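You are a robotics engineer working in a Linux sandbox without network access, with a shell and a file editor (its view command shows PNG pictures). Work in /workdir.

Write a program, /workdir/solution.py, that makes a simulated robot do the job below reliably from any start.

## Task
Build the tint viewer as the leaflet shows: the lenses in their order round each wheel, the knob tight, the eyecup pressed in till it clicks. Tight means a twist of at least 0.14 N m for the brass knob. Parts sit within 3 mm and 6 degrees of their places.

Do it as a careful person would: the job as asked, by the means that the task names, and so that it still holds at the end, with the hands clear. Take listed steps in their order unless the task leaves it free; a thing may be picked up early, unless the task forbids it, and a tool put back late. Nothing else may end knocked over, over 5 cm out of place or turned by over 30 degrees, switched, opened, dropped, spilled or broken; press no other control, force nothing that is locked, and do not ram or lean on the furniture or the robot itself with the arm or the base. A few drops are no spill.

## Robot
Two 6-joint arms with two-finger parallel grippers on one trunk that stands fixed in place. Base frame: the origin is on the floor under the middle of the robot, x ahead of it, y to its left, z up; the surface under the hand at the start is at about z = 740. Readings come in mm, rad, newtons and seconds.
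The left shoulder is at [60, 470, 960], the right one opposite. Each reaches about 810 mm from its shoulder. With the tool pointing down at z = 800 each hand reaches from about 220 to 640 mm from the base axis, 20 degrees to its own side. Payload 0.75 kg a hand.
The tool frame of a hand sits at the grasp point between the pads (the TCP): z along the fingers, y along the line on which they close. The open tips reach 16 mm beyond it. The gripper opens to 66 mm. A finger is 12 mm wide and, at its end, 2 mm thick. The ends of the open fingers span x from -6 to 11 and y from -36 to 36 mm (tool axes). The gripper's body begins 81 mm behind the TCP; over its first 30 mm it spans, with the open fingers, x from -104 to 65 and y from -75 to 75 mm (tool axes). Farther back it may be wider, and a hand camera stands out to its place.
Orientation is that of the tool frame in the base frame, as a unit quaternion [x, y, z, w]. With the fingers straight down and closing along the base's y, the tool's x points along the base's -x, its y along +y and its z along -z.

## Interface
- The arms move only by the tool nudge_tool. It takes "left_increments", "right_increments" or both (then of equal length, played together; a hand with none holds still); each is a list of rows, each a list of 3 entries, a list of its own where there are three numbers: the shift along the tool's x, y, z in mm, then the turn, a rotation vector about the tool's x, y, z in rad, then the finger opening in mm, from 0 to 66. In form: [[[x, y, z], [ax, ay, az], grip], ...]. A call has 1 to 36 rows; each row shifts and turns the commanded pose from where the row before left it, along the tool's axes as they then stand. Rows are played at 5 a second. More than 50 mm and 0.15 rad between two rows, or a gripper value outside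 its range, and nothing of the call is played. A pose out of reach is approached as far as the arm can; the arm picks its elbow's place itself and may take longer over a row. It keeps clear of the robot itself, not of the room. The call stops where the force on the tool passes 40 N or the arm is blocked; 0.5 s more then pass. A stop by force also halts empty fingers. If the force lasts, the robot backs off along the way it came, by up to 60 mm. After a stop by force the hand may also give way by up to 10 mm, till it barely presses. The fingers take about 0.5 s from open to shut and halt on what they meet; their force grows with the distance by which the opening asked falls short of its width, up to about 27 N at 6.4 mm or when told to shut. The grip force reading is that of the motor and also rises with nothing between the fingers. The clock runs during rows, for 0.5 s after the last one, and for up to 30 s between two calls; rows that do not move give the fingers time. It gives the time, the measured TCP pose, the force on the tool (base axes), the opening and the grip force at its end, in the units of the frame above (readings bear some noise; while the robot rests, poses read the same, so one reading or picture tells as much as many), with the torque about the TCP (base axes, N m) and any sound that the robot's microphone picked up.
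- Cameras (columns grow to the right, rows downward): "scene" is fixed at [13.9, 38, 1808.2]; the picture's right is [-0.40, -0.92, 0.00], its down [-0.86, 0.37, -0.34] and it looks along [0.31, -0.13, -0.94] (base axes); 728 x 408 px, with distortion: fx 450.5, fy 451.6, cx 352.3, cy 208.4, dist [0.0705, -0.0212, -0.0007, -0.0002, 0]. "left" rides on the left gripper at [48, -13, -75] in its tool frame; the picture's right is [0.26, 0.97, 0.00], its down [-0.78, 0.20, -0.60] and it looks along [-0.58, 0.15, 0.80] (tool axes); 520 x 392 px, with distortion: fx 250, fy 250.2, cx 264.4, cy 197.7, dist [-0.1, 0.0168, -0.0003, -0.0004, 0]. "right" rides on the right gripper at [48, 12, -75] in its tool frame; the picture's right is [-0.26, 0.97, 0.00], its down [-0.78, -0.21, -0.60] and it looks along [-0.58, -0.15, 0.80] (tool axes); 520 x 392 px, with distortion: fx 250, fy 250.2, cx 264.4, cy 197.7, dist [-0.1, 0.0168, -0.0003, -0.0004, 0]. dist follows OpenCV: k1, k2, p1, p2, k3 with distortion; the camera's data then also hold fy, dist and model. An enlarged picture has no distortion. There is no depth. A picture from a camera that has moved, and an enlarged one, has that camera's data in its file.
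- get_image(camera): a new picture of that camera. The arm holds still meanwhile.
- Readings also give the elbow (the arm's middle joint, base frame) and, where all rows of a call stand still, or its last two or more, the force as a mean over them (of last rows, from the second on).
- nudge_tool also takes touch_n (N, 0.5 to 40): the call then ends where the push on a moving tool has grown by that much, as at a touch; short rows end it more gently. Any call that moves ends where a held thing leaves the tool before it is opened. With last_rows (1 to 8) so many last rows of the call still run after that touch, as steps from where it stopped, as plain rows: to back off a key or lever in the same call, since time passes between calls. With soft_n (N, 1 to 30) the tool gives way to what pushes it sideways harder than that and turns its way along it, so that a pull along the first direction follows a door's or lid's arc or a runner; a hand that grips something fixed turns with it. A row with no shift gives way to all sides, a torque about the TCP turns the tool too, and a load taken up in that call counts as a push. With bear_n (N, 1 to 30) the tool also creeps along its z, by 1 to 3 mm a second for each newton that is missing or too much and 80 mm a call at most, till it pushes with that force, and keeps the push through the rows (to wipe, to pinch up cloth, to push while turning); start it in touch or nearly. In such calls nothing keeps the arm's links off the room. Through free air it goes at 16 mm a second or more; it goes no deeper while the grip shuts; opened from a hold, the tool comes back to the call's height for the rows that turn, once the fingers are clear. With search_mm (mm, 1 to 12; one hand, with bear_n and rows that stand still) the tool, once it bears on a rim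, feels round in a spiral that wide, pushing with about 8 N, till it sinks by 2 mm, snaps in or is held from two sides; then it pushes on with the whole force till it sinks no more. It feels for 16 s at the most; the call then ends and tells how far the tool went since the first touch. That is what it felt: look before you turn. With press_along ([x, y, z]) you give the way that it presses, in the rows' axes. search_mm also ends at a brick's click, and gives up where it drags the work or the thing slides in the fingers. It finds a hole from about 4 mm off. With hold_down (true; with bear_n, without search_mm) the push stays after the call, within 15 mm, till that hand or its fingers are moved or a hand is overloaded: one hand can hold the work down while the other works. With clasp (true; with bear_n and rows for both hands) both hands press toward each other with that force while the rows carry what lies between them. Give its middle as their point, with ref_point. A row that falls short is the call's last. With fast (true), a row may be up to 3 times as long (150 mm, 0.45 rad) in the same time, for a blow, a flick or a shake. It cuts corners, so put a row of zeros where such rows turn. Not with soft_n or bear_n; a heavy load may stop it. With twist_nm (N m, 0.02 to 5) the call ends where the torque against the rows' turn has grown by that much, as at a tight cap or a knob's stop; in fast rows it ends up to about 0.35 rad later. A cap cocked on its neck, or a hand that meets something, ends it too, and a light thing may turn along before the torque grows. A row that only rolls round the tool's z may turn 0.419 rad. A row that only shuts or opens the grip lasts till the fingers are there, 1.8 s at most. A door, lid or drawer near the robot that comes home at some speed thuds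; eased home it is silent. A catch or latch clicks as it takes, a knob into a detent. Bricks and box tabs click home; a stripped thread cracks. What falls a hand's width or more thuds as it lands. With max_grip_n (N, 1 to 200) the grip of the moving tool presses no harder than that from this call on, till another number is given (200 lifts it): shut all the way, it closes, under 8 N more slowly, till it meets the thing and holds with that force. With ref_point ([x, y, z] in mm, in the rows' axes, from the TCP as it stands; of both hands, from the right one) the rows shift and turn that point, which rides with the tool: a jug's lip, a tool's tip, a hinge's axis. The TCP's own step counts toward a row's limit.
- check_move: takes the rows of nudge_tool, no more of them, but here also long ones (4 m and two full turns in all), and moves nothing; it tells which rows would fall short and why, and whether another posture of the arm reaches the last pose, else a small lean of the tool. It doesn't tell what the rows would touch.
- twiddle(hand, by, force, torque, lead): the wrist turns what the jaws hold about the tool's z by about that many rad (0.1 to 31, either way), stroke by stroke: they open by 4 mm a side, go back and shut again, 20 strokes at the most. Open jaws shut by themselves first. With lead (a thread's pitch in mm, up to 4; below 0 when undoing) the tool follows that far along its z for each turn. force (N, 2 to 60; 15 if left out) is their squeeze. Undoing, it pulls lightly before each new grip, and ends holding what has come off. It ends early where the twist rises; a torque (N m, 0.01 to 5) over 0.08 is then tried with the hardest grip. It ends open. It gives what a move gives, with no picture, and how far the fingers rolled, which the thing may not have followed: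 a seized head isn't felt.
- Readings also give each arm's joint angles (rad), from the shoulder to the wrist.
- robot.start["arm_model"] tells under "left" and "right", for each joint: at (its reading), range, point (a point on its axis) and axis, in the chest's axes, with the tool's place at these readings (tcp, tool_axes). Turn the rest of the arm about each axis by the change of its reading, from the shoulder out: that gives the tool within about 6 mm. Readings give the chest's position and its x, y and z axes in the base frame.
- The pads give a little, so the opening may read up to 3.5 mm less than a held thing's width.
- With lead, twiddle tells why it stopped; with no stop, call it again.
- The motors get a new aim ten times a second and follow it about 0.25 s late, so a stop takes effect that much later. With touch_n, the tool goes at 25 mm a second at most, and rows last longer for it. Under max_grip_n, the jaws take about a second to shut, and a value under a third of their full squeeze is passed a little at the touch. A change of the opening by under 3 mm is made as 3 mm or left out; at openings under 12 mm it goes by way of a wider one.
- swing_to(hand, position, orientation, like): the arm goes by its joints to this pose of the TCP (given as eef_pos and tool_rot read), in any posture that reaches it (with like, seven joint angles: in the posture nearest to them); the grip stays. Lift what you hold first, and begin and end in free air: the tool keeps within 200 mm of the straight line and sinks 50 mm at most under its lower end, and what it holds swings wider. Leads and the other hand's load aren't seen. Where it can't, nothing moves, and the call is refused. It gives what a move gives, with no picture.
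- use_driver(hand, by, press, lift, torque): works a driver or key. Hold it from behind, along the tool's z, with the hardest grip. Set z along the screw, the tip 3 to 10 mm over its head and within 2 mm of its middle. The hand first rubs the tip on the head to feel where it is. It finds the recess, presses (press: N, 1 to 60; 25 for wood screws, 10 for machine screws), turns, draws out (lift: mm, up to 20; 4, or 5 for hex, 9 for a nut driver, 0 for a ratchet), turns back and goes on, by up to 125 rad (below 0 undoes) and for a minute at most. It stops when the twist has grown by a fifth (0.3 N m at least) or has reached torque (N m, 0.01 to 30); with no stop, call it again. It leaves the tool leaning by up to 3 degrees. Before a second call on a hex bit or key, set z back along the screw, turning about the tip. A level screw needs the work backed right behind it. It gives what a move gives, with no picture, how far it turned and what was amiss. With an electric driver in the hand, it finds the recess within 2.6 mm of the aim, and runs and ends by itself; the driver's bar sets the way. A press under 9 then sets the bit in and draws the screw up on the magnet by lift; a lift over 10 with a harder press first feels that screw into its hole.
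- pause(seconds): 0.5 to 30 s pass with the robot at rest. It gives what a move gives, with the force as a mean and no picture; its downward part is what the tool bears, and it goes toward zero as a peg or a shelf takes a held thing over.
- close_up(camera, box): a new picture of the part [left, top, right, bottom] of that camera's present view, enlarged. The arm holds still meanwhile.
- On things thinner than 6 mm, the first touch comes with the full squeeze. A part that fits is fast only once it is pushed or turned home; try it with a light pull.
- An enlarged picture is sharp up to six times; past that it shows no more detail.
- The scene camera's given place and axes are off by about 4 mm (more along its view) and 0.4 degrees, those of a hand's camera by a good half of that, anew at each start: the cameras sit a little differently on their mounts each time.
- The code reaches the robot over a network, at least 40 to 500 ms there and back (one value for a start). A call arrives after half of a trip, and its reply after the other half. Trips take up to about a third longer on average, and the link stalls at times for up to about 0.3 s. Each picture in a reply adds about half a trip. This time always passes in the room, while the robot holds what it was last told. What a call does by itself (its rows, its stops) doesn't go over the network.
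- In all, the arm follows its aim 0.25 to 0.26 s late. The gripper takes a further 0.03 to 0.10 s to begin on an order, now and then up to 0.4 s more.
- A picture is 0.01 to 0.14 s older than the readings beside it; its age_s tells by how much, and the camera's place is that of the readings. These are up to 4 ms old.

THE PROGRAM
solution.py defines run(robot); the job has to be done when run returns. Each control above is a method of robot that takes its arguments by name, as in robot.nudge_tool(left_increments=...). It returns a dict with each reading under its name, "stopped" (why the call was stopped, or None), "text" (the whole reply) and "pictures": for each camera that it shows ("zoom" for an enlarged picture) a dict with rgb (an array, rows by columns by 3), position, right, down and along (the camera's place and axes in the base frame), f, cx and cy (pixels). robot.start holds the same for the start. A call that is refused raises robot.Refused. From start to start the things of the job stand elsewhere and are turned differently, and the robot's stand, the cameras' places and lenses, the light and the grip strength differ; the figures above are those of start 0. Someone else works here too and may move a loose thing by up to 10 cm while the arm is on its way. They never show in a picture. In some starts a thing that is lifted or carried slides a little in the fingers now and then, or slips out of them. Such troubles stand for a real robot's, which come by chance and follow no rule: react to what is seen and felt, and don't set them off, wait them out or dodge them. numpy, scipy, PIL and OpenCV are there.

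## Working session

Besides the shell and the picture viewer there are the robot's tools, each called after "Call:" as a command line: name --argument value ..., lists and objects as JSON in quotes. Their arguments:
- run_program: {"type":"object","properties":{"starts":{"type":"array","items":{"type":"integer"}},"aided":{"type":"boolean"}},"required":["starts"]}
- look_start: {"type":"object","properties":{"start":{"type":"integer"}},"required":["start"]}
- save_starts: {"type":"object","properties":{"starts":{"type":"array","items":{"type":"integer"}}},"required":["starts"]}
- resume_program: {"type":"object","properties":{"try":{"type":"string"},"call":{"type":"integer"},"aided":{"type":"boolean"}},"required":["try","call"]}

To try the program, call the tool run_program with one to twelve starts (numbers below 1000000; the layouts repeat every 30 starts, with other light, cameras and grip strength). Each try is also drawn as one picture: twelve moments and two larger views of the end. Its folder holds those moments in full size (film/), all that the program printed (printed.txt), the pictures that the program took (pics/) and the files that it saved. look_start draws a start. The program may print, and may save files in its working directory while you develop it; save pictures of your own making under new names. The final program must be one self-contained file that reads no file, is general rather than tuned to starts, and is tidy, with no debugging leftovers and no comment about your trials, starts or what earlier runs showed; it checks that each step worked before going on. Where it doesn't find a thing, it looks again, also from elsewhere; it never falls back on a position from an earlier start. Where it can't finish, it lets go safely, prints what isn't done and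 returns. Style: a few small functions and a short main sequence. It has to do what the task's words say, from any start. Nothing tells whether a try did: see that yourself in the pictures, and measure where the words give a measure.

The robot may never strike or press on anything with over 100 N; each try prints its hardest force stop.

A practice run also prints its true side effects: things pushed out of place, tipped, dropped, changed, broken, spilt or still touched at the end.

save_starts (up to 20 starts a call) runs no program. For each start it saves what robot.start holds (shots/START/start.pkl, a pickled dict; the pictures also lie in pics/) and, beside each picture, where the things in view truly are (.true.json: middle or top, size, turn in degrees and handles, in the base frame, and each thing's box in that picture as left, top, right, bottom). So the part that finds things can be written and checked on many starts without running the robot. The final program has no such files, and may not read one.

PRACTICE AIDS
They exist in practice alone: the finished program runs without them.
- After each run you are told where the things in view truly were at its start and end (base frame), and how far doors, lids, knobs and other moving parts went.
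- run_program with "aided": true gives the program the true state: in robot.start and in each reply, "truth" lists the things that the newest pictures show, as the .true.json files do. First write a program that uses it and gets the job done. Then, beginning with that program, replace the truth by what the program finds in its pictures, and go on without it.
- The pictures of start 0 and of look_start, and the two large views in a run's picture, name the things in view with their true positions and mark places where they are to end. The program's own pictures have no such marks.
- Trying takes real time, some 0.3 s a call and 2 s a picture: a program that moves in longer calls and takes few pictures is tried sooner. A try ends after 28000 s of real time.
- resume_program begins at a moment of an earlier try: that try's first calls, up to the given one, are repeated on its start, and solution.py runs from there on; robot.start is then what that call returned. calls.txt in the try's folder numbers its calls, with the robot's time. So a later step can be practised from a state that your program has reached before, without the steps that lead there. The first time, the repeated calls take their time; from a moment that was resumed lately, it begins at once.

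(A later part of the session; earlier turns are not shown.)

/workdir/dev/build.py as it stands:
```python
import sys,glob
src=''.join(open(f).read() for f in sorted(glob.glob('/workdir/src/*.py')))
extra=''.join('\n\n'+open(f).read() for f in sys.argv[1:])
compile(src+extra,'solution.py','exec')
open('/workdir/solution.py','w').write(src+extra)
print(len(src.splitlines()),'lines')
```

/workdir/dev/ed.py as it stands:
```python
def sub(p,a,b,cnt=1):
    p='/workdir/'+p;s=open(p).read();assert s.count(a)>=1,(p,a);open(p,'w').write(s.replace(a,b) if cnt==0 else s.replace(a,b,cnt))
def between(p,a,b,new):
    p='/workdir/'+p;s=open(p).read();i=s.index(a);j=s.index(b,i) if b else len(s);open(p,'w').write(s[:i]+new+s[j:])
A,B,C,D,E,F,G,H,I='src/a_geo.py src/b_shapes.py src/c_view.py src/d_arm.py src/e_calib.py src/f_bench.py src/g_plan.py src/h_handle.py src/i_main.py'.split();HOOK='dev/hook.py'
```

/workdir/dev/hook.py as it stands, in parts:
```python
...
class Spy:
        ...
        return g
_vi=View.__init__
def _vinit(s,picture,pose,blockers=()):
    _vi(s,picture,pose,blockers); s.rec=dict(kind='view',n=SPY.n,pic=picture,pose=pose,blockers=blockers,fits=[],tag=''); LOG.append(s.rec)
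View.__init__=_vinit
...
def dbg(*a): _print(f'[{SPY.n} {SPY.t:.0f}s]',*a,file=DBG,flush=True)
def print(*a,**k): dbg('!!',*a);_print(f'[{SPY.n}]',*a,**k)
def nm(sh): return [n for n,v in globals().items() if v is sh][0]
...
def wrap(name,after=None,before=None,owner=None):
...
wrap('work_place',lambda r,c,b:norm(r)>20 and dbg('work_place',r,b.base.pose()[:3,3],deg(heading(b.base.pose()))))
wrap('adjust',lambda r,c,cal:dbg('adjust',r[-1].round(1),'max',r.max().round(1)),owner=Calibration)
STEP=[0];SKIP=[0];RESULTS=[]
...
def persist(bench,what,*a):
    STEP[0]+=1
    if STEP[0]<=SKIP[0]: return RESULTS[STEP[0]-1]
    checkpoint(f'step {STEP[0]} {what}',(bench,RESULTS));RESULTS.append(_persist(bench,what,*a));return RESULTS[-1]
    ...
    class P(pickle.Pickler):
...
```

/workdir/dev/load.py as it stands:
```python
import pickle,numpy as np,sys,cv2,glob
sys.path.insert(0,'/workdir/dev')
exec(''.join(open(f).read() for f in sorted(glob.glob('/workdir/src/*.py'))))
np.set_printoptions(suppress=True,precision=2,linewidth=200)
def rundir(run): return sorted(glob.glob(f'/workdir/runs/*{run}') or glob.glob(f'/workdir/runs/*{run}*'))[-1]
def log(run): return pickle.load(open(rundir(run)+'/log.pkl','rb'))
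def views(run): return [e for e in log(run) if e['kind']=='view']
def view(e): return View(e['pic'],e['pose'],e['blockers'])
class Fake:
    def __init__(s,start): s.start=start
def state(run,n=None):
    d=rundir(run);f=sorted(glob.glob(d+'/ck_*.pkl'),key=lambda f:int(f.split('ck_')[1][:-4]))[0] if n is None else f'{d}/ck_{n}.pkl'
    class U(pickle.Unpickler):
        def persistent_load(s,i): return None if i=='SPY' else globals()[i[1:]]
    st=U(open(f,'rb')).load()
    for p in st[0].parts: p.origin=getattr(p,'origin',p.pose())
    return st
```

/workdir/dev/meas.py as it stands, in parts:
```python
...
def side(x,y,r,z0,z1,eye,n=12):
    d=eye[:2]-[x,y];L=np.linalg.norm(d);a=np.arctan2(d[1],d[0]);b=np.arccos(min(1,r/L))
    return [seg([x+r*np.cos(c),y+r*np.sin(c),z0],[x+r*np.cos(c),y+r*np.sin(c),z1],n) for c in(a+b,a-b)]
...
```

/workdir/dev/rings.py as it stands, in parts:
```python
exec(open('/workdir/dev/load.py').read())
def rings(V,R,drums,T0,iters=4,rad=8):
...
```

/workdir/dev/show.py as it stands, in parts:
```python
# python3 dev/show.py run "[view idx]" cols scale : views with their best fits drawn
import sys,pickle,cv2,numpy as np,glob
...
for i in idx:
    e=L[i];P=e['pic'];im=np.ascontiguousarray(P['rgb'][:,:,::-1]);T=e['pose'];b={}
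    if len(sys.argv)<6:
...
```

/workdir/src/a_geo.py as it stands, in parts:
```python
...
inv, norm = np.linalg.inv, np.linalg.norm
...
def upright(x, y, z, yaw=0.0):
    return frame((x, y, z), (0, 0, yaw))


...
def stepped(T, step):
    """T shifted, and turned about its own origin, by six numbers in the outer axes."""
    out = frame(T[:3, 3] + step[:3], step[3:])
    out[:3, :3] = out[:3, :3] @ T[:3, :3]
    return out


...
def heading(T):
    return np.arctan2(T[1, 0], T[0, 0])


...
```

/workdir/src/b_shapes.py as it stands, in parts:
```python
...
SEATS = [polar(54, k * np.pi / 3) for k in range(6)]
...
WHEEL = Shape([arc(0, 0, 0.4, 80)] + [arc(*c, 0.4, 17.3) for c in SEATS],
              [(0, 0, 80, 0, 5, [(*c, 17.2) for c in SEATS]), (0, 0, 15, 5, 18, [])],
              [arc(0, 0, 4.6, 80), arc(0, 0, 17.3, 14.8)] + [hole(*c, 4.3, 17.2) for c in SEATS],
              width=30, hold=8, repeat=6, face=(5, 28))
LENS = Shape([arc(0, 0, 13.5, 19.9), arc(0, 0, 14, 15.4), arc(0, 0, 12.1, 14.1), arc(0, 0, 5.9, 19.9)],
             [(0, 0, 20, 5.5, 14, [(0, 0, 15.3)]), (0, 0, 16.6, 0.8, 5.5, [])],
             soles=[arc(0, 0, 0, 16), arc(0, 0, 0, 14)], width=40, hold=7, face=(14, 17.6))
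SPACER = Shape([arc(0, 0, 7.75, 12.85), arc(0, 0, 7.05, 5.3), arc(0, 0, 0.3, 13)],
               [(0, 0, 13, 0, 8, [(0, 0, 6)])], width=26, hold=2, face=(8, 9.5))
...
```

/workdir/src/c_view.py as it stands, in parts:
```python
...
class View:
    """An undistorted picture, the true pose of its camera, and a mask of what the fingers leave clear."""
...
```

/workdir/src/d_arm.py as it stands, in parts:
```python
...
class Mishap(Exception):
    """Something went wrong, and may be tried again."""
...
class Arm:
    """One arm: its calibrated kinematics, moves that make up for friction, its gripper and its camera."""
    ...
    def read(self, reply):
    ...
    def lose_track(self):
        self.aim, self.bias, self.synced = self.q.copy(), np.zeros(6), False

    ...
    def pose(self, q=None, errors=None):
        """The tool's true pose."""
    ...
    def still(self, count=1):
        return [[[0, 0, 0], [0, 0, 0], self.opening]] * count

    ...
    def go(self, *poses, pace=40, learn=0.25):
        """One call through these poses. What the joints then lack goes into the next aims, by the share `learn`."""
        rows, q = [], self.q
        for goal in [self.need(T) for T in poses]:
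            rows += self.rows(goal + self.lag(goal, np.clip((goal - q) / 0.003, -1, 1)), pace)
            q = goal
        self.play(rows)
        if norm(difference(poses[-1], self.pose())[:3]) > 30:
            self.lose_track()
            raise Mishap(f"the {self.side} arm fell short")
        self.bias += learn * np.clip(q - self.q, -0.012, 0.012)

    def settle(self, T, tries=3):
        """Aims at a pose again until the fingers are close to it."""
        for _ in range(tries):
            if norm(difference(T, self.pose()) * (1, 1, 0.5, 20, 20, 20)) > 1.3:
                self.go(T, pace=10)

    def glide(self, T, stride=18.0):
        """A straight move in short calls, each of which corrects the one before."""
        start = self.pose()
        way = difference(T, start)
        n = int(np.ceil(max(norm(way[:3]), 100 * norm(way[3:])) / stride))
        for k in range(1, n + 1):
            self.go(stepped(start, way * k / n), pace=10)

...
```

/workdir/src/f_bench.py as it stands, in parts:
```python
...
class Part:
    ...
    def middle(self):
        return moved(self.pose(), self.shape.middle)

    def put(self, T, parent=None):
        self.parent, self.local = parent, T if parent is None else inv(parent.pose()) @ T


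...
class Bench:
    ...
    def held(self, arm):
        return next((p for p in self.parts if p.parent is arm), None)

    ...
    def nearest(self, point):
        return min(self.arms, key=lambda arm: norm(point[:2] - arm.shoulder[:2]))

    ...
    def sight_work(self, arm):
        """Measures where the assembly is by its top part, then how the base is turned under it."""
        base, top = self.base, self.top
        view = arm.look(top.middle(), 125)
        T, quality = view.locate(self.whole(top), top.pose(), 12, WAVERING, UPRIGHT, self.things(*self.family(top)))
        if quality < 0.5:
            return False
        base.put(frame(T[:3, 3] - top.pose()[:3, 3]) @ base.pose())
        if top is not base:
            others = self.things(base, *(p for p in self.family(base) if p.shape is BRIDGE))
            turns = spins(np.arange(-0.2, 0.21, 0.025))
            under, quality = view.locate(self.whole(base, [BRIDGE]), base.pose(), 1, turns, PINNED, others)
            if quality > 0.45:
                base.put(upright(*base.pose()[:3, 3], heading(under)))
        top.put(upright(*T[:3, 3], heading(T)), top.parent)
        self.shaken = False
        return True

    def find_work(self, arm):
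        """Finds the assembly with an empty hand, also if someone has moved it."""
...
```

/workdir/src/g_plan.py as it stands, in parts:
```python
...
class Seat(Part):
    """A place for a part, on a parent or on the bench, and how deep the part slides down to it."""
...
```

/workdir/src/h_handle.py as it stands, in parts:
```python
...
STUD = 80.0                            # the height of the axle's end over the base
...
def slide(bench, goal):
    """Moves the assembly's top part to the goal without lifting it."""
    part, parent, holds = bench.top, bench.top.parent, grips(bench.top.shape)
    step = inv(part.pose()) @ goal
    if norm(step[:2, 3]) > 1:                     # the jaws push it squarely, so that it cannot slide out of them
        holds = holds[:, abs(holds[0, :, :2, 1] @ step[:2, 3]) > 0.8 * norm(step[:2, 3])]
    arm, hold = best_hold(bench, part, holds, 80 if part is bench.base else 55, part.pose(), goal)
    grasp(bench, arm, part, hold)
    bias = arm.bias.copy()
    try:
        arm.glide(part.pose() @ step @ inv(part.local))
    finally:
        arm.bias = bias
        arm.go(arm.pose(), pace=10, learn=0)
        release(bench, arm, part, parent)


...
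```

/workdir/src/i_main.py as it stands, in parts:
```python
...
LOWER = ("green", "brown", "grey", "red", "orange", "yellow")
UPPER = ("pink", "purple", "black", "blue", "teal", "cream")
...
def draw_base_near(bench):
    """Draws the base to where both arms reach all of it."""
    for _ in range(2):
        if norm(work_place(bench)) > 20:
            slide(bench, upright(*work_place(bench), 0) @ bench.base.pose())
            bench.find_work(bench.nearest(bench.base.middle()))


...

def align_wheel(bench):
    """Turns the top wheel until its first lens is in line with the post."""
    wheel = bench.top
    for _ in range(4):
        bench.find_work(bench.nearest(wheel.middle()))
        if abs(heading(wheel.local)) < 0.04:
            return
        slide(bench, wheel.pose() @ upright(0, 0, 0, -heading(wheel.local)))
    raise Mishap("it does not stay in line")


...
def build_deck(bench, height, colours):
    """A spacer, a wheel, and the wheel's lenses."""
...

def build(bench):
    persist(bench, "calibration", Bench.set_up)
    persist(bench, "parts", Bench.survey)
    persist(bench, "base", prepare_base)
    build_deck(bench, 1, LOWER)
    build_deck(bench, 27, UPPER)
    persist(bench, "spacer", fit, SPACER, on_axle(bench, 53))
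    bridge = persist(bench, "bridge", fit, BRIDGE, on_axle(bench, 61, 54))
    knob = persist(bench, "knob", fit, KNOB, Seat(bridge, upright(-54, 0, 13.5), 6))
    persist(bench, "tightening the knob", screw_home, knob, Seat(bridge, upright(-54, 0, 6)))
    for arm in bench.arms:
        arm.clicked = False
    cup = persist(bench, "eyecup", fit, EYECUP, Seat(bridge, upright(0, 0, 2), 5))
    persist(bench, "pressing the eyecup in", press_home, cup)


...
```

```bash
cd /workdir && python3 - <<'E'
exec(open('dev/ed.py').read())
sub(F,'''        if quality < 0.5:
            return False
        base.put(''','''        if quality < 0.45:
            return False
        base.put(''')
sub(D,"self.pose())[:3]) > 30:","self.pose())[:3]) > 60:")
sub(D,"np.clip(q - self.q, -0.012, 0.012)","np.clip(q - self.q, -0.05 * learn, 0.05 * learn)")
sub(D,"def glide(self, T, stride=18.0):","def glide(self, T, stride=18.0, learn=0.25):")
sub(D,"self.go(stepped(start, way * k / n), pace=10)","self.go(stepped(start, way * k / n), pace=10, learn=learn)")
sub(D,"def settle(self, T, tries=3):","def settle(self, T, tries=3, within=1.3, learn=0.25):")
sub(D,'''20, 20, 20)) > 1.3:
                self.go(T, pace=10)''','''20, 20, 20)) > within:
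                self.go(T, pace=10, learn=learn)''')
sub(H,'''    bias = arm.bias.copy()
    try:
        arm.glide(part.pose() @ step @ inv(part.local))
''','''    bias, T = arm.bias.copy(), part.pose() @ step @ inv(part.local)
    try:
        arm.glide(T, 12, learn=0.55)
        arm.settle(T, within=6, learn=0.55)
''')
between(I,'def align_wheel','def build(','''def square_up(bench):
    """Keeps the assembly within reach, and turns its top wheel until the first lens is in line with the post."""
    draw_base_near(bench)
    wheel = bench.top
    for _ in range(4 if wheel.shape is WHEEL else 0):
        bench.find_work(bench.nearest(wheel.middle()))
        if abs(heading(wheel.local)) < 0.03:
            return
        slide(bench, wheel.pose() @ upright(0, 0, 0, -heading(wheel.local)))


def on_axle(bench, height, x=0.0):
    return Seat(bench.base, upright(x, 0, height), STUD - height)


def add_spacer(bench, height):
    persist(bench, "spacer", fit, SPACER, on_axle(bench, height))
    persist(bench, "squaring up", square_up)


def add_wheel(bench, height, colours):
    wheel = bench.top = persist(bench, "wheel", fit, WHEEL, on_axle(bench, height))
    for colour, place in zip(colours, SEATS):
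        persist(bench, colour + " lens", fit, LENS, Seat(wheel, upright(*place, 0), 6), colour)


''')
sub(I,'''    build_deck(bench, 1, LOWER)
    build_deck(bench, 27, UPPER)
    persist(bench, "spacer", fit, SPACER, on_axle(bench, 53))
''','''    add_spacer(bench, 1)
    add_wheel(bench, 9, LOWER)
    add_spacer(bench, 27)
    add_wheel(bench, 35, UPPER)
    add_spacer(bench, 53)
''')
sub(I,'''    for _ in range(4 if wheel.shape is WHEEL else 0):
        bench.find_work(bench.nearest(wheel.middle()))
        if abs(heading(wheel.local)) < 0.03:
            return
        slide(bench, wheel.pose() @ upright(0, 0, 0, -heading(wheel.local)))
''','''    for _ in range(4):
        bench.find_work(bench.nearest(wheel.middle()))
        if wheel is bench.base or abs(heading(wheel.local)) < 0.03:
            return
        slide(bench, wheel.pose() @ upright(0, 0, 0, -heading(wheel.local)))
    raise Mishap("the wheel does not stay in line")
''')
# smaller logs
sub(HOOK,"pic=picture,pose=pose","pic=packed(picture),pose=pose")
sub(HOOK,"_vi=View.__init__","def packed(p): return dict(p,rgb=None,jpg=cv2.imencode('.jpg',p['rgb'],[cv2.IMWRITE_JPEG_QUALITY,93,cv2.IMWRITE_JPEG_SAMPLING_FACTOR,cv2.IMWRITE_JPEG_SAMPLING_FACTOR_444])[1])\n_vi=View.__init__")
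sub('dev/load.py',"def view(e): return View(e['pic'],","def view(e): return View(dict(e['pic'],rgb=cv2.imdecode(e['pic']['jpg'],1)) if 'jpg' in e['pic'] else e['pic'],")
sub('dev/show.py',"im=np.ascontiguousarray(P['rgb'][:,:,::-1])","im=np.ascontiguousarray((cv2.imdecode(P['jpg'],1) if 'jpg' in P else P['rgb'])[:,:,::-1])")
sub(HOOK,"wrap('adjust'","wrap('name_lenses',lambda r,c,b:c and dbg('names',' '.join(f'{p.name}:{p.viewer.side[0]}:{p.middle()[0]:.0f},{p.middle()[1]:.0f}:'+','.join(f'{v:.0f}' for v in np.exp(p.colour)-8) for p in c)),lambda b:[p for p in b.parts if p.shape is LENS and p.name is None],owner=Bench)\nwrap('adjust'")
E
cat > dev/faults.py <<'E'
# ---- practice only: lets go of a carried part now and then, to exercise the recovery
RNG=np.random.default_rng();FAULT=dict(bench=None,count=None,done=0);RATE=globals().get('RATE',0.2);MOST=globals().get('MOST',6)
def _cl(r,c,b,a,p,*k):
    FAULT['bench']=b;FAULT['count']=None
    if p is not b.top and FAULT['done']<MOST and RNG.random()<RATE*(1 if p.shape is LENS else 1.6): FAULT['count']=1
wrap('close_on',_cl)
_play=Arm.play
def _fplay(s,rows,**o):
    b=FAULT['bench']
    if FAULT['count'] and b.held(s) and len(rows)>11 and s.opening==0:
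        FAULT['count']=None;FAULT['done']+=1
        k=int(RNG.integers(2,len(rows)+1));part=b.held(s)
        rows=rows[:k]+[[r[0],r[1],min(s.gap+6,66.)] for r in (rows[k:]+s.still(2))[:2]]
        rows+=[[[0,0,0],[0,0,0],rows[-1][2]]]*2
        _play(s,rows,**o);dbg('FAULT',nm(part.shape),part.name,part.middle().round(),'base',b.base.pose()[:2,3].round());_play(s,s.still(4))
        s.lose_track();raise Mishap('(let go on purpose)')
    return _play(s,rows,**o)
Arm.play=_fplay
E
python3 -c "
import cv2;print(cv2.__version__,cv2.IMWRITE_JPEG_SAMPLING_FACTOR_444)"; python3 dev/lint.py | grep -v "unused local"; python3 dev/build.py dev/hook.py dev/faults.py
```

```text
4.12.0 1118481
unused globals {'hole'}
unused methods set()
stored, never read set()
unknown attrs set()
long lines [(116, 124), (460, 122), (467, 126), (521, 125), (534, 123), (537, 121), (608, 123), (858, 130), (991, 122), (994, 121), (1050, 121), (1075, 124)]
1598 lines
```

Call:
run_program --starts '[31,36,37,38,39,41,42,44,45,48]'

```text
start 31: the program ran to its end; ended at 1893 s after 872 calls; force stops 0; side effects: none; picture: runs/031_start31/film.png
truly, at the start (base frame, mm): tint viewer base middle [460.0, -31.0, 787.0], turned 82.0 degrees; white spacer middle [339.0, 134.0, 755.0], turned -90.0 degrees; white spacer middle [409.0, 134.0, 755.0], turned -90.0 degrees; white spacer middle [339.0, -194.0, 755.0], turned -90.0 degrees; lens wheel middle [533.0, 280.0, 754.0], turned -90.0 degrees; red tint lens middle [407.0, -324.0, 752.0], turned -90.0 degrees; orange tint lens middle [337.0, 332.0, 752.0], turned -90.0 degrees; yellow tint lens middle [337.0, -256.0, 752.0], turned -90.0 degrees; green tint lens middle [407.0, 196.0, 752.0], turned -90.0 degrees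; brown tint lens middle [337.0, 264.0, 752.0], turned -90.0 degrees; grey tint lens middle [407.0, -392.0, 752.0], turned -90.0 degrees; lens wheel middle [533.0, -340.0, 754.0], turned -90.0 degrees; blue tint lens middle [407.0, 332.0, 752.0], turned -90.0 degrees; teal tint lens middle [337.0, -392.0, 752.0], turned -90.0 degrees; cream tint lens middle [407.0, 264.0, 752.0], turned -90.0 degrees; pink tint lens middle [406.0, -217.0, 752.0], turned -12.0 degrees
truly, at the end (base frame, mm): tint viewer base middle [360.0, -38.0, 787.0], turned 75.0 degrees; white spacer middle [380.0, -43.0, 812.0], turned -79.0 degrees; white spacer middle [379.0, -43.0, 786.0], turned -110.0 degrees; white spacer middle [379.0, -43.0, 760.0], turned -77.0 degrees; lens wheel middle [380.0, -43.0, 799.0], turned -105.0 degrees; orange tint lens middle [419.0, -5.0, 771.0], turned -93.0 degrees; yellow tint lens middle [367.0, 9.0, 771.0], turned -77.0 degrees; green tint lens middle [328.0, -29.0, 771.0], turned -91.0 degrees; brown tint lens middle [341.0, -81.0, 771.0], turned 0.0 degrees; grey tint lens middle [393.0, -96.0, 771.0], turned -31.0 degrees; lens wheel middle [380.0, -43.0, 773.0], turned -46.0 degrees; blue tint lens middle [432.0, -57.0, 797.0], turned -60.0 degrees; teal tint lens middle [418.0, -5.0, 797.0], turned 89.0 degrees; cream tint lens middle [366.0, 10.0, 797.0], turned -136.0 degrees; pink tint lens middle [327.0, -29.0, 797.0], turned -42.0 degrees; purple tint lens middle [342.0, -81.0, 797.0], turned -60.0 degrees
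[205] green lens: it is not where it was
[275] grey lens: (let go on purpose)
[302] grey lens: (let go on purpose)
[315] grey lens: it is not where it was
[361] red lens: (let go on purpose)
[506] wheel: (let go on purpose)
[567] pink lens: (let go on purpose)
[760] bridge: (let go on purpose)
[868] The tint viewer is not finished, from this step on: a part is nowhere to be seen
[872] real 2012 s, cpu 352 s

start 36: the program ran to its end; ended at 1782 s after 824 calls; force stops 0; side effects: none; picture: runs/031_start36/film.png
truly, at the start (base frame, mm): tint viewer base middle [448.0, 49.0, 787.0], turned -87.0 degrees; white spacer middle [339.0, 234.0, 755.0], turned -90.0 degrees; white spacer middle [409.0, 234.0, 755.0], turned -90.0 degrees; white spacer middle [339.0, -94.0, 755.0], turned -90.0 degrees; lens wheel middle [533.0, 380.0, 754.0], turned -90.0 degrees; red tint lens middle [407.0, -224.0, 752.0], turned -90.0 degrees; orange tint lens middle [337.0, 307.0, 752.0], turned -94.0 degrees; yellow tint lens middle [337.0, -156.0, 752.0], turned -90.0 degrees; green tint lens middle [407.0, 296.0, 752.0], turned -90.0 degrees; brown tint lens middle [337.0, 364.0, 752.0], turned -90.0 degrees; grey tint lens middle [407.0, -292.0, 752.0], turned -90.0 degrees; lens wheel middle [533.0, -240.0, 754.0], turned -90.0 degrees; blue tint lens middle [407.0, 432.0, 752.0], turned -90.0 degrees; teal tint lens middle [319.0, -299.0, 752.0], turned 3.0 degrees; cream tint lens middle [407.0, 364.0, 752.0], turned -90.0 degrees; pink tint lens middle [407.0, -156.0, 752.0], turned -90.0 degrees
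truly, at the end (base frame, mm): tint viewer base middle [352.0, 28.0, 787.0], turned -88.0 degrees; white spacer middle [346.0, 65.0, 782.0], turned -103.0 degrees; white spacer middle [408.0, 235.0, 755.0], turned -90.0 degrees; lens wheel middle [533.0, 381.0, 754.0], turned -90.0 degrees; red tint lens middle [278.0, 26.0, 771.0], turned -108.0 degrees; orange tint lens middle [305.0, -20.0, 771.0], turned -159.0 degrees; yellow tint lens middle [359.0, -20.0, 771.0], turned -29.0 degrees; green tint lens middle [386.0, 28.0, 771.0], turned -99.0 degrees; brown tint lens middle [357.0, 74.0, 771.0], turned 177.0 degrees; grey tint lens middle [303.0, 73.0, 771.0], turned -34.0 degrees; lens wheel middle [332.0, 27.0, 773.0], turned -29.0 degrees; blue tint lens middle [407.0, 433.0, 752.0], turned -90.0 degrees; teal tint lens middle [319.0, -300.0, 752.0], turned 3.0 degrees; cream tint lens middle [406.0, 365.0, 752.0], turned -90.0 degrees; pink tint lens middle [407.0, -156.0, 752.0], turned -90.0 degrees; purple tint lens middle [337.0, -225.0, 752.0], turned -90.0 degrees
[162] spacer: (let go on purpose)
[300] orange lens: (let go on purpose)
[365] spacer: (let go on purpose)
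[392] spacer: (let go on purpose)
[818] The tint viewer is not finished, from this step on: a part is nowhere to be seen
[824] real 1756 s, cpu 454 s

start 37: the program ran to its end; ended at 1396 s after 812 calls; force stops 0; side effects: none; picture: runs/031_start37/film.png
truly, at the start (base frame, mm): tint viewer base middle [520.0, -74.0, 787.0], turned -103.0 degrees; white spacer middle [339.0, 84.0, 755.0], turned -90.0 degrees; white spacer middle [409.0, 84.0, 755.0], turned -90.0 degrees; white spacer middle [339.0, -244.0, 755.0], turned -90.0 degrees; lens wheel middle [533.0, 230.0, 754.0], turned -90.0 degrees; red tint lens middle [407.0, -374.0, 752.0], turned -90.0 degrees; orange tint lens middle [317.0, 299.0, 752.0], turned -152.0 degrees; yellow tint lens middle [337.0, -306.0, 752.0], turned -90.0 degrees; green tint lens middle [407.0, 146.0, 752.0], turned -90.0 degrees; brown tint lens middle [337.0, 214.0, 752.0], turned -90.0 degrees; grey tint lens middle [407.0, -442.0, 752.0], turned -90.0 degrees; lens wheel middle [533.0, -390.0, 754.0], turned -90.0 degrees; blue tint lens middle [407.0, 282.0, 752.0], turned -90.0 degrees; teal tint lens middle [333.0, -455.0, 752.0], turned 53.0 degrees; cream tint lens middle [407.0, 214.0, 752.0], turned -90.0 degrees; pink tint lens middle [407.0, -306.0, 752.0], turned -90.0 degrees
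truly, at the end (base frame, mm): tint viewer base middle [362.0, -60.0, 787.0], turned -104.0 degrees; white spacer middle [343.0, -56.0, 760.0], turned -90.0 degrees; white spacer middle [343.0, -55.0, 786.0], turned -114.0 degrees; white spacer middle [343.0, -56.0, 812.0], turned -77.0 degrees; lens wheel middle [343.0, -56.0, 773.0], turned -104.0 degrees; orange tint lens middle [306.0, -95.0, 771.0], turned 14.0 degrees; yellow tint lens middle [358.0, -108.0, 771.0], turned -150.0 degrees; green tint lens middle [395.0, -69.0, 771.0], turned -28.0 degrees; brown tint lens middle [381.0, -17.0, 771.0], turned -168.0 degrees; grey tint lens middle [328.0, -4.0, 771.0], turned 47.0 degrees; lens wheel middle [343.0, -56.0, 799.0], turned -44.0 degrees; blue tint lens middle [291.0, -43.0, 797.0], turned -74.0 degrees; cream tint lens middle [358.0, -108.0, 797.0], turned 166.0 degrees; pink tint lens middle [395.0, -69.0, 797.0], turned -104.0 degrees; purple tint lens middle [380.0, -17.0, 797.0], turned -59.0 degrees; black tint lens middle [328.0, -4.0, 797.0], turned -104.0 degrees
[238] brown lens: it is not where it was
[357] yellow lens: (let go on purpose)
[405] spacer: (let go on purpose)
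[450] wheel: (let go on purpose)
[808] The tint viewer is built.
[812] real 1804 s, cpu 139 s

start 38: the program ran to its end; ended at 2783 s after 1297 calls; force stops 0; side effects: none; picture: runs/031_start38/film.png
truly, at the start (base frame, mm): tint viewer base middle [475.0, -73.0, 787.0], turned -77.0 degrees; white spacer middle [332.0, 96.0, 755.0], turned -92.0 degrees; white spacer middle [402.0, 94.0, 755.0], turned -92.0 degrees; white spacer middle [339.0, -244.0, 755.0], turned -90.0 degrees; lens wheel middle [530.0, 237.0, 754.0], turned -92.0 degrees; red tint lens middle [407.0, -374.0, 752.0], turned -90.0 degrees; orange tint lens middle [335.0, 294.0, 752.0], turned -92.0 degrees; yellow tint lens middle [337.0, -306.0, 752.0], turned -90.0 degrees; green tint lens middle [401.0, 156.0, 752.0], turned -92.0 degrees; brown tint lens middle [333.0, 226.0, 752.0], turned -92.0 degrees; grey tint lens middle [390.0, -454.0, 752.0], turned -179.0 degrees; lens wheel middle [533.0, -390.0, 754.0], turned -90.0 degrees; blue tint lens middle [405.0, 292.0, 752.0], turned -92.0 degrees; teal tint lens middle [337.0, -442.0, 752.0], turned -90.0 degrees; cream tint lens middle [403.0, 224.0, 752.0], turned -92.0 degrees; pink tint lens middle [407.0, -306.0, 752.0], turned -90.0 degrees
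truly, at the end (base frame, mm): tint viewer base middle [355.0, -56.0, 787.0], turned -85.0 degrees; white spacer middle [335.0, -58.0, 760.0], turned -87.0 degrees; white spacer middle [335.0, -58.0, 786.0], turned -122.0 degrees; lens wheel middle [335.0, -58.0, 773.0], turned -145.0 degrees; orange tint lens middle [312.0, -107.0, 771.0], turned -104.0 degrees; yellow tint lens middle [366.0, -101.0, 771.0], turned -10.0 degrees; green tint lens middle [389.0, -53.0, 771.0], turned -116.0 degrees; brown tint lens middle [358.0, -9.0, 771.0], turned -168.0 degrees; grey tint lens middle [304.0, -13.0, 771.0], turned -163.0 degrees; lens wheel middle [334.0, -58.0, 799.0], turned -26.0 degrees; blue tint lens middle [281.0, -62.0, 797.0], turned -178.0 degrees; teal tint lens middle [312.0, -106.0, 797.0], turned -10.0 degrees; cream tint lens middle [365.0, -102.0, 797.0], turned -176.0 degrees; pink tint lens middle [388.0, -53.0, 797.0], turned -85.0 degrees; purple tint lens middle [358.0, -9.0, 797.0], turned -111.0 degrees; black tint lens middle [304.0, -13.0, 797.0], turned -102.0 degrees
[185] wheel: it is not where it was
[267] brown lens: (let go on purpose)
[317] grey lens: (let go on purpose)
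[395] orange lens: it is not where it was
[681] bridge: it is not where it was
[709] bridge: (let go on purpose)
[818] eyecup: (let go on purpose)
[943] eyecup: it is not where it was
[1074] eyecup: it is not where it was
[1246] eyecup: (let go on purpose)
[1293] The tint viewer is built.
[1297] real 3390 s, cpu 984 s

start 39: the program ran to its end; ended at 1157 s after 605 calls; force stops 0; side effects: none; picture: runs/031_start39/film.png
truly, at the start (base frame, mm): tint viewer base middle [388.0, 70.0, 787.0], turned -93.0 degrees; white spacer middle [289.0, 234.0, 755.0], turned -90.0 degrees; white spacer middle [359.0, 234.0, 755.0], turned -90.0 degrees; white spacer middle [289.0, -94.0, 755.0], turned -90.0 degrees; lens wheel middle [483.0, 380.0, 754.0], turned -90.0 degrees; red tint lens middle [357.0, -224.0, 752.0], turned -90.0 degrees; orange tint lens middle [275.0, 494.0, 747.0], turned 168.0 degrees; yellow tint lens middle [287.0, -156.0, 752.0], turned -90.0 degrees; green tint lens middle [357.0, 296.0, 752.0], turned -90.0 degrees; brown tint lens middle [284.0, 388.0, 752.0], turned -156.0 degrees; grey tint lens middle [357.0, -292.0, 752.0], turned -90.0 degrees; lens wheel middle [483.0, -240.0, 754.0], turned -90.0 degrees; blue tint lens middle [357.0, 432.0, 752.0], turned -90.0 degrees; teal tint lens middle [287.0, -292.0, 752.0], turned -90.0 degrees; cream tint lens middle [357.0, 364.0, 752.0], turned -90.0 degrees; pink tint lens middle [357.0, -156.0, 752.0], turned -90.0 degrees
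truly, at the end (base frame, mm): tint viewer base middle [311.0, 35.0, 787.0], turned -84.0 degrees; white spacer middle [356.0, 235.0, 755.0], turned -90.0 degrees; lens wheel middle [291.0, 33.0, 799.0], turned -144.0 degrees; red tint lens middle [237.0, 26.0, 771.0], turned -113.0 degrees; orange tint lens middle [270.0, -17.0, 771.0], turned -156.0 degrees; yellow tint lens middle [323.0, -10.0, 771.0], turned -37.0 degrees; green tint lens middle [345.0, 40.0, 771.0], turned -84.0 degrees; brown tint lens middle [312.0, 83.0, 771.0], turned 123.0 degrees; grey tint lens middle [258.0, 76.0, 771.0], turned 9.0 degrees; lens wheel middle [291.0, 33.0, 773.0], turned -23.0 degrees; blue tint lens middle [354.0, 433.0, 752.0], turned -90.0 degrees; teal tint lens middle [287.0, -292.0, 752.0], turned -90.0 degrees; cream tint lens middle [356.0, 364.0, 752.0], turned -90.0 degrees; pink tint lens middle [345.0, 37.0, 797.0], turned -100.0 degrees; purple tint lens middle [314.0, 82.0, 797.0], turned 37.0 degrees; black tint lens middle [414.0, 308.0, 752.0], turned 12.0 degrees
[257] grey lens: (let go on purpose)
[480] black lens: (let go on purpose)
[520] black lens: it is not where it was
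[534] black lens: it is not where it was
[548] black lens: it is not where it was
[562] black lens: it is not where it was
[576] black lens: it is not where it was
[590] black lens: it is not where it was
[590] The tint viewer is not finished, from this step on: black lens: it is not where it was
[605] real 1187 s, cpu 141 s

start 41: the program ran to its end; ended at 970 s after 543 calls; force stops 0; side effects: none; picture: runs/031_start41/film.png
truly, at the start (base frame, mm): tint viewer base middle [501.0, 3.0, 787.0], turned -97.0 degrees; white spacer middle [339.0, 184.0, 755.0], turned -90.0 degrees; white spacer middle [409.0, 184.0, 755.0], turned -90.0 degrees; white spacer middle [339.0, -144.0, 755.0], turned -90.0 degrees; lens wheel middle [533.0, 330.0, 754.0], turned -90.0 degrees; red tint lens middle [407.0, -274.0, 752.0], turned -90.0 degrees; orange tint lens middle [337.0, 382.0, 752.0], turned -90.0 degrees; yellow tint lens middle [337.0, -206.0, 752.0], turned -90.0 degrees; green tint lens middle [407.0, 246.0, 752.0], turned -90.0 degrees; brown tint lens middle [383.0, 444.0, 747.0], turned -14.0 degrees; grey tint lens middle [407.0, -342.0, 752.0], turned -90.0 degrees; lens wheel middle [533.0, -290.0, 754.0], turned -90.0 degrees; blue tint lens middle [407.0, 382.0, 752.0], turned -90.0 degrees; teal tint lens middle [337.0, -342.0, 752.0], turned -90.0 degrees; cream tint lens middle [407.0, 314.0, 752.0], turned -90.0 degrees; pink tint lens middle [407.0, -206.0, 752.0], turned -90.0 degrees
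truly, at the end (base frame, mm): tint viewer base middle [356.0, 29.0, 787.0], turned -96.0 degrees; white spacer middle [337.0, 31.0, 760.0], turned -94.0 degrees; white spacer middle [413.0, 187.0, 755.0], turned -91.0 degrees; white spacer middle [336.0, 31.0, 786.0], turned -67.0 degrees; lens wheel middle [336.0, 31.0, 773.0], turned -156.0 degrees; red tint lens middle [283.0, 37.0, 773.0], turned -110.0 degrees; orange tint lens middle [304.0, -13.0, 770.0], turned -128.0 degrees; yellow tint lens middle [358.0, -18.0, 769.0], turned -33.0 degrees; green tint lens middle [390.0, 26.0, 770.0], turned -93.0 degrees; brown tint lens middle [367.0, 75.0, 772.0], turned -75.0 degrees; grey tint lens middle [314.0, 80.0, 774.0], turned -56.0 degrees; lens wheel middle [436.0, -67.0, 773.0], turned -60.0 degrees; blue tint lens middle [411.0, 383.0, 752.0], turned -91.0 degrees; teal tint lens middle [337.0, -343.0, 752.0], turned -90.0 degrees; cream tint lens middle [411.0, 316.0, 752.0], turned -90.0 degrees; pink tint lens middle [406.0, -207.0, 752.0], turned -90.0 degrees
[242] brown lens: the fingers did not get round it
[285] grey lens: (let go on purpose)
[428] wheel: (let go on purpose)
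[539] The tint viewer is not finished, from this step on: a part is nowhere to be seen
[543] real 894 s, cpu 117 s

start 42: the program ran to its end; ended at 2677 s after 1123 calls; force stops 0; side effects: none; picture: runs/031_start42/film.png
truly, at the start (base frame, mm): tint viewer base middle [505.0, -57.0, 787.0], turned -91.0 degrees; white spacer middle [339.0, 84.0, 755.0], turned -90.0 degrees; white spacer middle [409.0, 84.0, 755.0], turned -90.0 degrees; white spacer middle [339.0, -244.0, 755.0], turned -90.0 degrees; lens wheel middle [533.0, 230.0, 754.0], turned -90.0 degrees; red tint lens middle [407.0, -374.0, 752.0], turned -90.0 degrees; orange tint lens middle [337.0, 282.0, 752.0], turned -90.0 degrees; yellow tint lens middle [337.0, -306.0, 752.0], turned -90.0 degrees; green tint lens middle [407.0, 146.0, 752.0], turned -90.0 degrees; brown tint lens middle [337.0, 214.0, 752.0], turned -90.0 degrees; grey tint lens middle [407.0, -442.0, 752.0], turned -90.0 degrees; lens wheel middle [533.0, -390.0, 754.0], turned -90.0 degrees; blue tint lens middle [407.0, 282.0, 752.0], turned -90.0 degrees; teal tint lens middle [315.0, -451.0, 752.0], turned 93.0 degrees; cream tint lens middle [407.0, 214.0, 752.0], turned -90.0 degrees; pink tint lens middle [407.0, -306.0, 752.0], turned -90.0 degrees
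truly, at the end (base frame, mm): tint viewer base middle [350.0, -46.0, 787.0], turned -89.0 degrees; white spacer middle [330.0, -47.0, 760.0], turned -108.0 degrees; white spacer middle [387.0, 40.0, 753.0], turned -96.0 degrees; white spacer middle [330.0, -47.0, 786.0], turned -75.0 degrees; lens wheel middle [330.0, -46.0, 773.0], turned -148.0 degrees; red tint lens middle [276.0, -49.0, 771.0], turned -88.0 degrees; orange tint lens middle [304.0, -94.0, 771.0], turned -75.0 degrees; yellow tint lens middle [358.0, -92.0, 771.0], turned -15.0 degrees; green tint lens middle [384.0, -45.0, 771.0], turned -57.0 degrees; brown tint lens middle [356.0, 1.0, 771.0], turned -149.0 degrees; grey tint lens middle [302.0, 0.0, 771.0], turned -29.0 degrees; lens wheel middle [330.0, -47.0, 799.0], turned -27.0 degrees; blue tint lens middle [322.0, -13.0, 810.0], turned -5.0 degrees; teal tint lens middle [315.0, -451.0, 752.0], turned 93.0 degrees; cream tint lens middle [407.0, 215.0, 752.0], turned -90.0 degrees; black tint lens middle [301.0, -1.0, 797.0], turned -103.0 degrees
[256] grey lens: (let go on purpose)
[374] spacer: (let go on purpose)
[733] blue lens: (let go on purpose)
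[762] blue lens: (let go on purpose)
[1118] The tint viewer is not finished, from this step on: a part is nowhere to be seen
[1123] real 2968 s, cpu 953 s

start 44: the program ran to its end; ended at 2799 s after 1375 calls; force stops 0; side effects: none; picture: runs/031_start44/film.png
truly, at the start (base frame, mm): tint viewer base middle [477.0, -37.0, 787.0], turned -79.0 degrees; white spacer middle [279.0, 153.0, 755.0], turned -96.0 degrees; white spacer middle [349.0, 146.0, 755.0], turned -96.0 degrees; white spacer middle [289.0, -196.0, 755.0], turned -91.0 degrees; lens wheel middle [487.0, 280.0, 754.0], turned -96.0 degrees; red tint lens middle [355.0, -327.0, 752.0], turned -91.0 degrees; orange tint lens middle [276.0, 366.0, 752.0], turned -144.0 degrees; yellow tint lens middle [286.0, -258.0, 752.0], turned -91.0 degrees; green tint lens middle [353.0, 208.0, 752.0], turned -96.0 degrees; brown tint lens middle [298.0, 274.0, 752.0], turned -110.0 degrees; grey tint lens middle [355.0, -395.0, 752.0], turned -91.0 degrees; lens wheel middle [481.0, -344.0, 754.0], turned -91.0 degrees; blue tint lens middle [366.0, 344.0, 752.0], turned -96.0 degrees; teal tint lens middle [285.0, -394.0, 752.0], turned -91.0 degrees; cream tint lens middle [360.0, 276.0, 752.0], turned -96.0 degrees; pink tint lens middle [356.0, -259.0, 752.0], turned -91.0 degrees
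truly, at the end (base frame, mm): tint viewer base middle [340.0, -14.0, 787.0], turned -87.0 degrees; white spacer middle [318.0, 31.0, 782.0], turned -96.0 degrees; white spacer middle [321.0, -15.0, 760.0], turned -107.0 degrees; lens wheel middle [320.0, -15.0, 773.0], turned -147.0 degrees; orange tint lens middle [288.0, 28.0, 797.0], turned 179.0 degrees; green tint lens middle [374.0, -12.0, 771.0], turned -77.0 degrees; brown tint lens middle [345.0, 33.0, 771.0], turned 178.0 degrees; lens wheel middle [320.0, -15.0, 799.0], turned -23.0 degrees; blue tint lens middle [296.0, -63.0, 771.0], turned -103.0 degrees; teal tint lens middle [299.0, -64.0, 797.0], turned -23.0 degrees; cream tint lens middle [267.0, -21.0, 797.0], turned 164.0 degrees; black tint lens middle [352.0, -59.0, 797.0], turned -89.0 degrees; blue bridge plate middle [481.0, 117.0, 757.0], turned -63.0 degrees; brass knob middle [426.0, -198.0, 753.0], turned 116.0 degrees; black eyecup middle [483.0, -202.0, 759.0], turned -91.0 degrees; eyecup tray middle [407.0, -296.0, 747.0], turned -90.0 degrees
[197] wheel: (let go on purpose)
[340] orange lens: it is not where it was
[417] spacer: (let go on purpose)
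[509] spacer: (let go on purpose)
[546] spacer: (let go on purpose)
[613] pink lens: (let go on purpose)
[686] black lens: (let go on purpose)
[723] blue lens: it is not where it was
[784] cream lens: it is not where it was
[846] spacer: it is not where it was
[890] spacer: it is not where it was
[1067] spacer: it is not where it was
[1093] spacer: the left arm cannot reach [475.  78. 821.]
[1102] spacer: it is not where it was
[1299] spacer: it is not where it was
[1370] spacer: it is not where it was
[1370] The tint viewer is not finished, from this step on: spacer: it is not where it was
[1375] real 2915 s, cpu 728 s

start 45: the program ran to its end; ended at 1536 s after 787 calls; force stops 0; side effects: none; picture: runs/031_start45/film.png
truly, at the start (base frame, mm): tint viewer base middle [480.0, -27.0, 787.0], turned -96.0 degrees; white spacer middle [389.0, 134.0, 755.0], turned -90.0 degrees; white spacer middle [459.0, 134.0, 755.0], turned -90.0 degrees; white spacer middle [389.0, -194.0, 755.0], turned -90.0 degrees; lens wheel middle [583.0, 280.0, 754.0], turned -90.0 degrees; red tint lens middle [449.0, -202.0, 752.0], turned -176.0 degrees; orange tint lens middle [387.0, 332.0, 752.0], turned -90.0 degrees; yellow tint lens middle [387.0, -256.0, 752.0], turned -90.0 degrees; green tint lens middle [457.0, 196.0, 752.0], turned -90.0 degrees; brown tint lens middle [389.0, 273.0, 752.0], turned -92.0 degrees; grey tint lens middle [457.0, -392.0, 752.0], turned -90.0 degrees; lens wheel middle [583.0, -340.0, 754.0], turned -90.0 degrees; blue tint lens middle [457.0, 332.0, 752.0], turned -90.0 degrees; teal tint lens middle [387.0, -392.0, 752.0], turned -90.0 degrees; cream tint lens middle [457.0, 264.0, 752.0], turned -90.0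 degrees; pink tint lens middle [457.0, -256.0, 752.0], turned -90.0 degrees
truly, at the end (base frame, mm): tint viewer base middle [410.0, -53.0, 787.0], turned -92.0 degrees; white spacer middle [390.0, -53.0, 786.0], turned -104.0 degrees; white spacer middle [390.0, -52.0, 812.0], turned -127.0 degrees; lens wheel middle [390.0, -53.0, 799.0], turned -157.0 degrees; orange tint lens middle [362.0, -98.0, 771.0], turned 73.0 degrees; yellow tint lens middle [415.0, -100.0, 771.0], turned -17.0 degrees; green tint lens middle [444.0, -54.0, 771.0], turned -121.0 degrees; brown tint lens middle [418.0, -7.0, 771.0], turned 133.0 degrees; grey tint lens middle [365.0, -5.0, 771.0], turned 30.0 degrees; lens wheel middle [390.0, -53.0, 773.0], turned -32.0 degrees; blue tint lens middle [337.0, -46.0, 797.0], turned -68.0 degrees; teal tint lens middle [358.0, -96.0, 797.0], turned -36.0 degrees; cream tint lens middle [411.0, -102.0, 797.0], turned 173.0 degrees; pink tint lens middle [443.0, -58.0, 797.0], turned -95.0 degrees; purple tint lens middle [422.0, -9.0, 797.0], turned -129.0 degrees; black tint lens middle [369.0, -3.0, 797.0], turned -112.0 degrees
[514] teal lens: (let go on purpose)
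[529] teal lens: it is not where it was
[551] teal lens: it is not where it was
[665] bridge: (let go on purpose)
[693] bridge: the fingers did not get round it
[710] bridge: the fingers did not get round it
[727] bridge: the fingers did not get round it
[744] bridge: the fingers did not get round it
[761] bridge: the fingers did not get round it
[778] bridge: the fingers did not get round it
[778] The tint viewer is not finished, from this step on: bridge: the fingers did not get round it
[787] real 2024 s, cpu 141 s

start 48: the program ran to its end; ended at 1945 s after 978 calls; force stops 0; side effects: none; picture: runs/031_start48/film.png
truly, at the start (base frame, mm): tint viewer base middle [501.0, -114.0, 787.0], turned -83.0 degrees; white spacer middle [389.0, 34.0, 755.0], turned -90.0 degrees; white spacer middle [459.0, 34.0, 755.0], turned -90.0 degrees; white spacer middle [389.0, -294.0, 755.0], turned -90.0 degrees; lens wheel middle [583.0, 180.0, 754.0], turned -90.0 degrees; red tint lens middle [457.0, -424.0, 752.0], turned -90.0 degrees; orange tint lens middle [387.0, 232.0, 752.0], turned -90.0 degrees; yellow tint lens middle [387.0, -356.0, 752.0], turned -90.0 degrees; green tint lens middle [457.0, 96.0, 752.0], turned -90.0 degrees; brown tint lens middle [387.0, 164.0, 752.0], turned -90.0 degrees; grey tint lens middle [457.0, -492.0, 752.0], turned -90.0 degrees; lens wheel middle [583.0, -440.0, 754.0], turned -90.0 degrees; blue tint lens middle [457.0, 232.0, 752.0], turned -90.0 degrees; teal tint lens middle [455.0, -552.0, 747.0], turned 175.0 degrees; cream tint lens middle [457.0, 164.0, 752.0], turned -90.0 degrees; pink tint lens middle [447.0, -300.0, 752.0], turned 75.0 degrees
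truly, at the end (base frame, mm): tint viewer base middle [404.0, -101.0, 787.0], turned -89.0 degrees; white spacer middle [385.0, -102.0, 760.0], turned -109.0 degrees; white spacer middle [537.0, -43.0, 753.0], turned 144.0 degrees; white spacer middle [389.0, -294.0, 755.0], turned -90.0 degrees; lens wheel middle [385.0, -101.0, 773.0], turned -101.0 degrees; red tint lens middle [331.0, -92.0, 771.0], turned -97.0 degrees; orange tint lens middle [349.0, -142.0, 771.0], turned -160.0 degrees; yellow tint lens middle [402.0, -152.0, 771.0], turned 2.0 degrees; green tint lens middle [437.0, -111.0, 771.0], turned -163.0 degrees; brown tint lens middle [419.0, -60.0, 771.0], turned -143.0 degrees; grey tint lens middle [366.0, -51.0, 771.0], turned 35.0 degrees; lens wheel middle [583.0, -440.0, 754.0], turned -90.0 degrees; blue tint lens middle [456.0, 230.0, 752.0], turned -90.0 degrees; teal tint lens middle [455.0, -552.0, 747.0], turned 175.0 degrees; cream tint lens middle [456.0, 162.0, 752.0], turned -90.0 degrees; pink tint lens middle [447.0, -300.0, 752.0], turned 75.0 degrees
[237] brown lens: (let go on purpose)
[265] brown lens: (let go on purpose)
[412] orange lens: (let go on purpose)
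[439] orange lens: the base has been moved
[488] spacer: (let go on purpose)
[973] The tint viewer is not finished, from this step on: a part is nowhere to be seen
[978] real 2062 s, cpu 557 s
```

```bash
cd /workdir; grep "names" runs/031_start44/dbg.txt | cut -c1-420; awk -F'[][ ]' '$2>=328 && $2<=365' runs/031_start44/dbg.txt | grep -v "settle\|names" | cut -c1-150; for s in 31 36 37 38 39 41 42 45 48; do grep "names" runs/031_start$s/dbg.txt | tail -n +2 | sed "s/^/$s /" | cut -c1-100; done | head -40
```

```text
[152 256s] names blue:l:366,344:68,109,217 green:l:353,209:76,166,97 cream:l:360,277:242,246,222 black:l:284,216:75,76,76 purple:r:285,-326:137,99,205 yellow:r:286,-258:234,238,102 red:r:356,-326:226,78,82 teal:r:285,-393:57,183,181 pink:r:356,-258:238,173,214 grey:r:355,-394:158,166,173 brown:l:298,275:147,107,83 orange:l:276,366:227,149,83
[360 639s] names orange:l:433,263:67,112,222
[630 1146s] names pink:r:441,-123:237,178,222
[701 1265s] names black:l:307,325:245,157,85
[739 1336s] names blue:l:362,246:255,255,254
[822 1527s] names cream:l:297,143:75,76,76
[328 572s]   hold True [0.1 0.4 0.1] [0. 0. 0.] 0.92 gap 38.5
[329 572s]   work [ 0.3  0.4 -0.8] [ 0.   0.  -1.1] post 0.1 wheel -1.6 [0.72, 0.8]
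[333 580s]   lower 9>7.7(1.3) 9>7.9(0.3) 3>1.0(1.3) -2>-1.0(1.2) | [ 0.4  1.1 -1. ] [ 0.  -0.1 -0.1]
[334 581s]   grip 49 gap 49.4 [0.1 0.1 0. ] [ 0. -0. -0.]
[337 584s]   sight LENS [0.3 1.2 0.6] [0. 0. 0.] 0.95
[337 584s] == checkpoint step 11 orange lens
[337 584s] route left lean 0.0 facing -90 -88 from [276. 366. 746.] to [296. -63. 765.] 
[340 593s]   sight LENS NONE 0.19
[340 593s] !! orange lens: it is not where it was
[353 616s]   confirm False 0.48
[353 616s] inspect LENS [296. -63. 765.] 0.48 
[360 639s]   confirm True 0.88
[360 639s] inspect LENS [438. 262. 749.] 0.88 + [433. 263. 753.] tilt 0.0
[360 639s] route left lean 0.0 facing -21 -88 from [433. 263. 746.] to [296. -63. 765.] 
[362 642s]   sight LENS [ 0.5 -0.1  0.3] [-0.  0.  0.] 0.92
31 [221 441s] names green:l:450,171:97,205,110
31 [290 582s] names grey:r:425,-297:179,173,173
31 [313 621s] names grey:r:397,-101:102,99,101
31 [329 663s] names grey:r:425,-290:183,176,177
31 [384 777s] names red:r:448,-227:246,98,101
31 [578 1149s] names pink:r:333,-34:254,162,195
36 [312 524s] names orange:r:307,-22:254,145,68
37 [258 450s] names brown:l:342,247:145,104,80
37 [372 646s] names yellow:r:334,-304:240,222,87
38 [284 463s] names brown:l:374,129:140,102,77
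38 [332 545s] names grey:r:385,-235:93,81,60
38 [411 689s] names orange:l:325,274:255,173,101
39 [269 487s] names grey:l:260,84:186,179,172
39 [499 876s] names black:l:278,134:30,32,27
41 [302 506s] names grey:r:401,-139:181,181,183
42 [275 456s] names grey:r:414,-354:211,185,172
42 [750 1438s] names blue:l:408,149:89,121,221
45 [527 1038s] names teal:r:361,-100:113,73,56
45 [539 1060s] names teal:r:355,-102:128,60,35
45 [565 1118s] names teal:r:411,-320:71,214,200
48 [253 407s] names brown:r:423,35:204,141,102
48 [316 557s] names brown:r:420,7:186,126,86
48 [423 725s] names orange:r:362,-146:227,113,16
```

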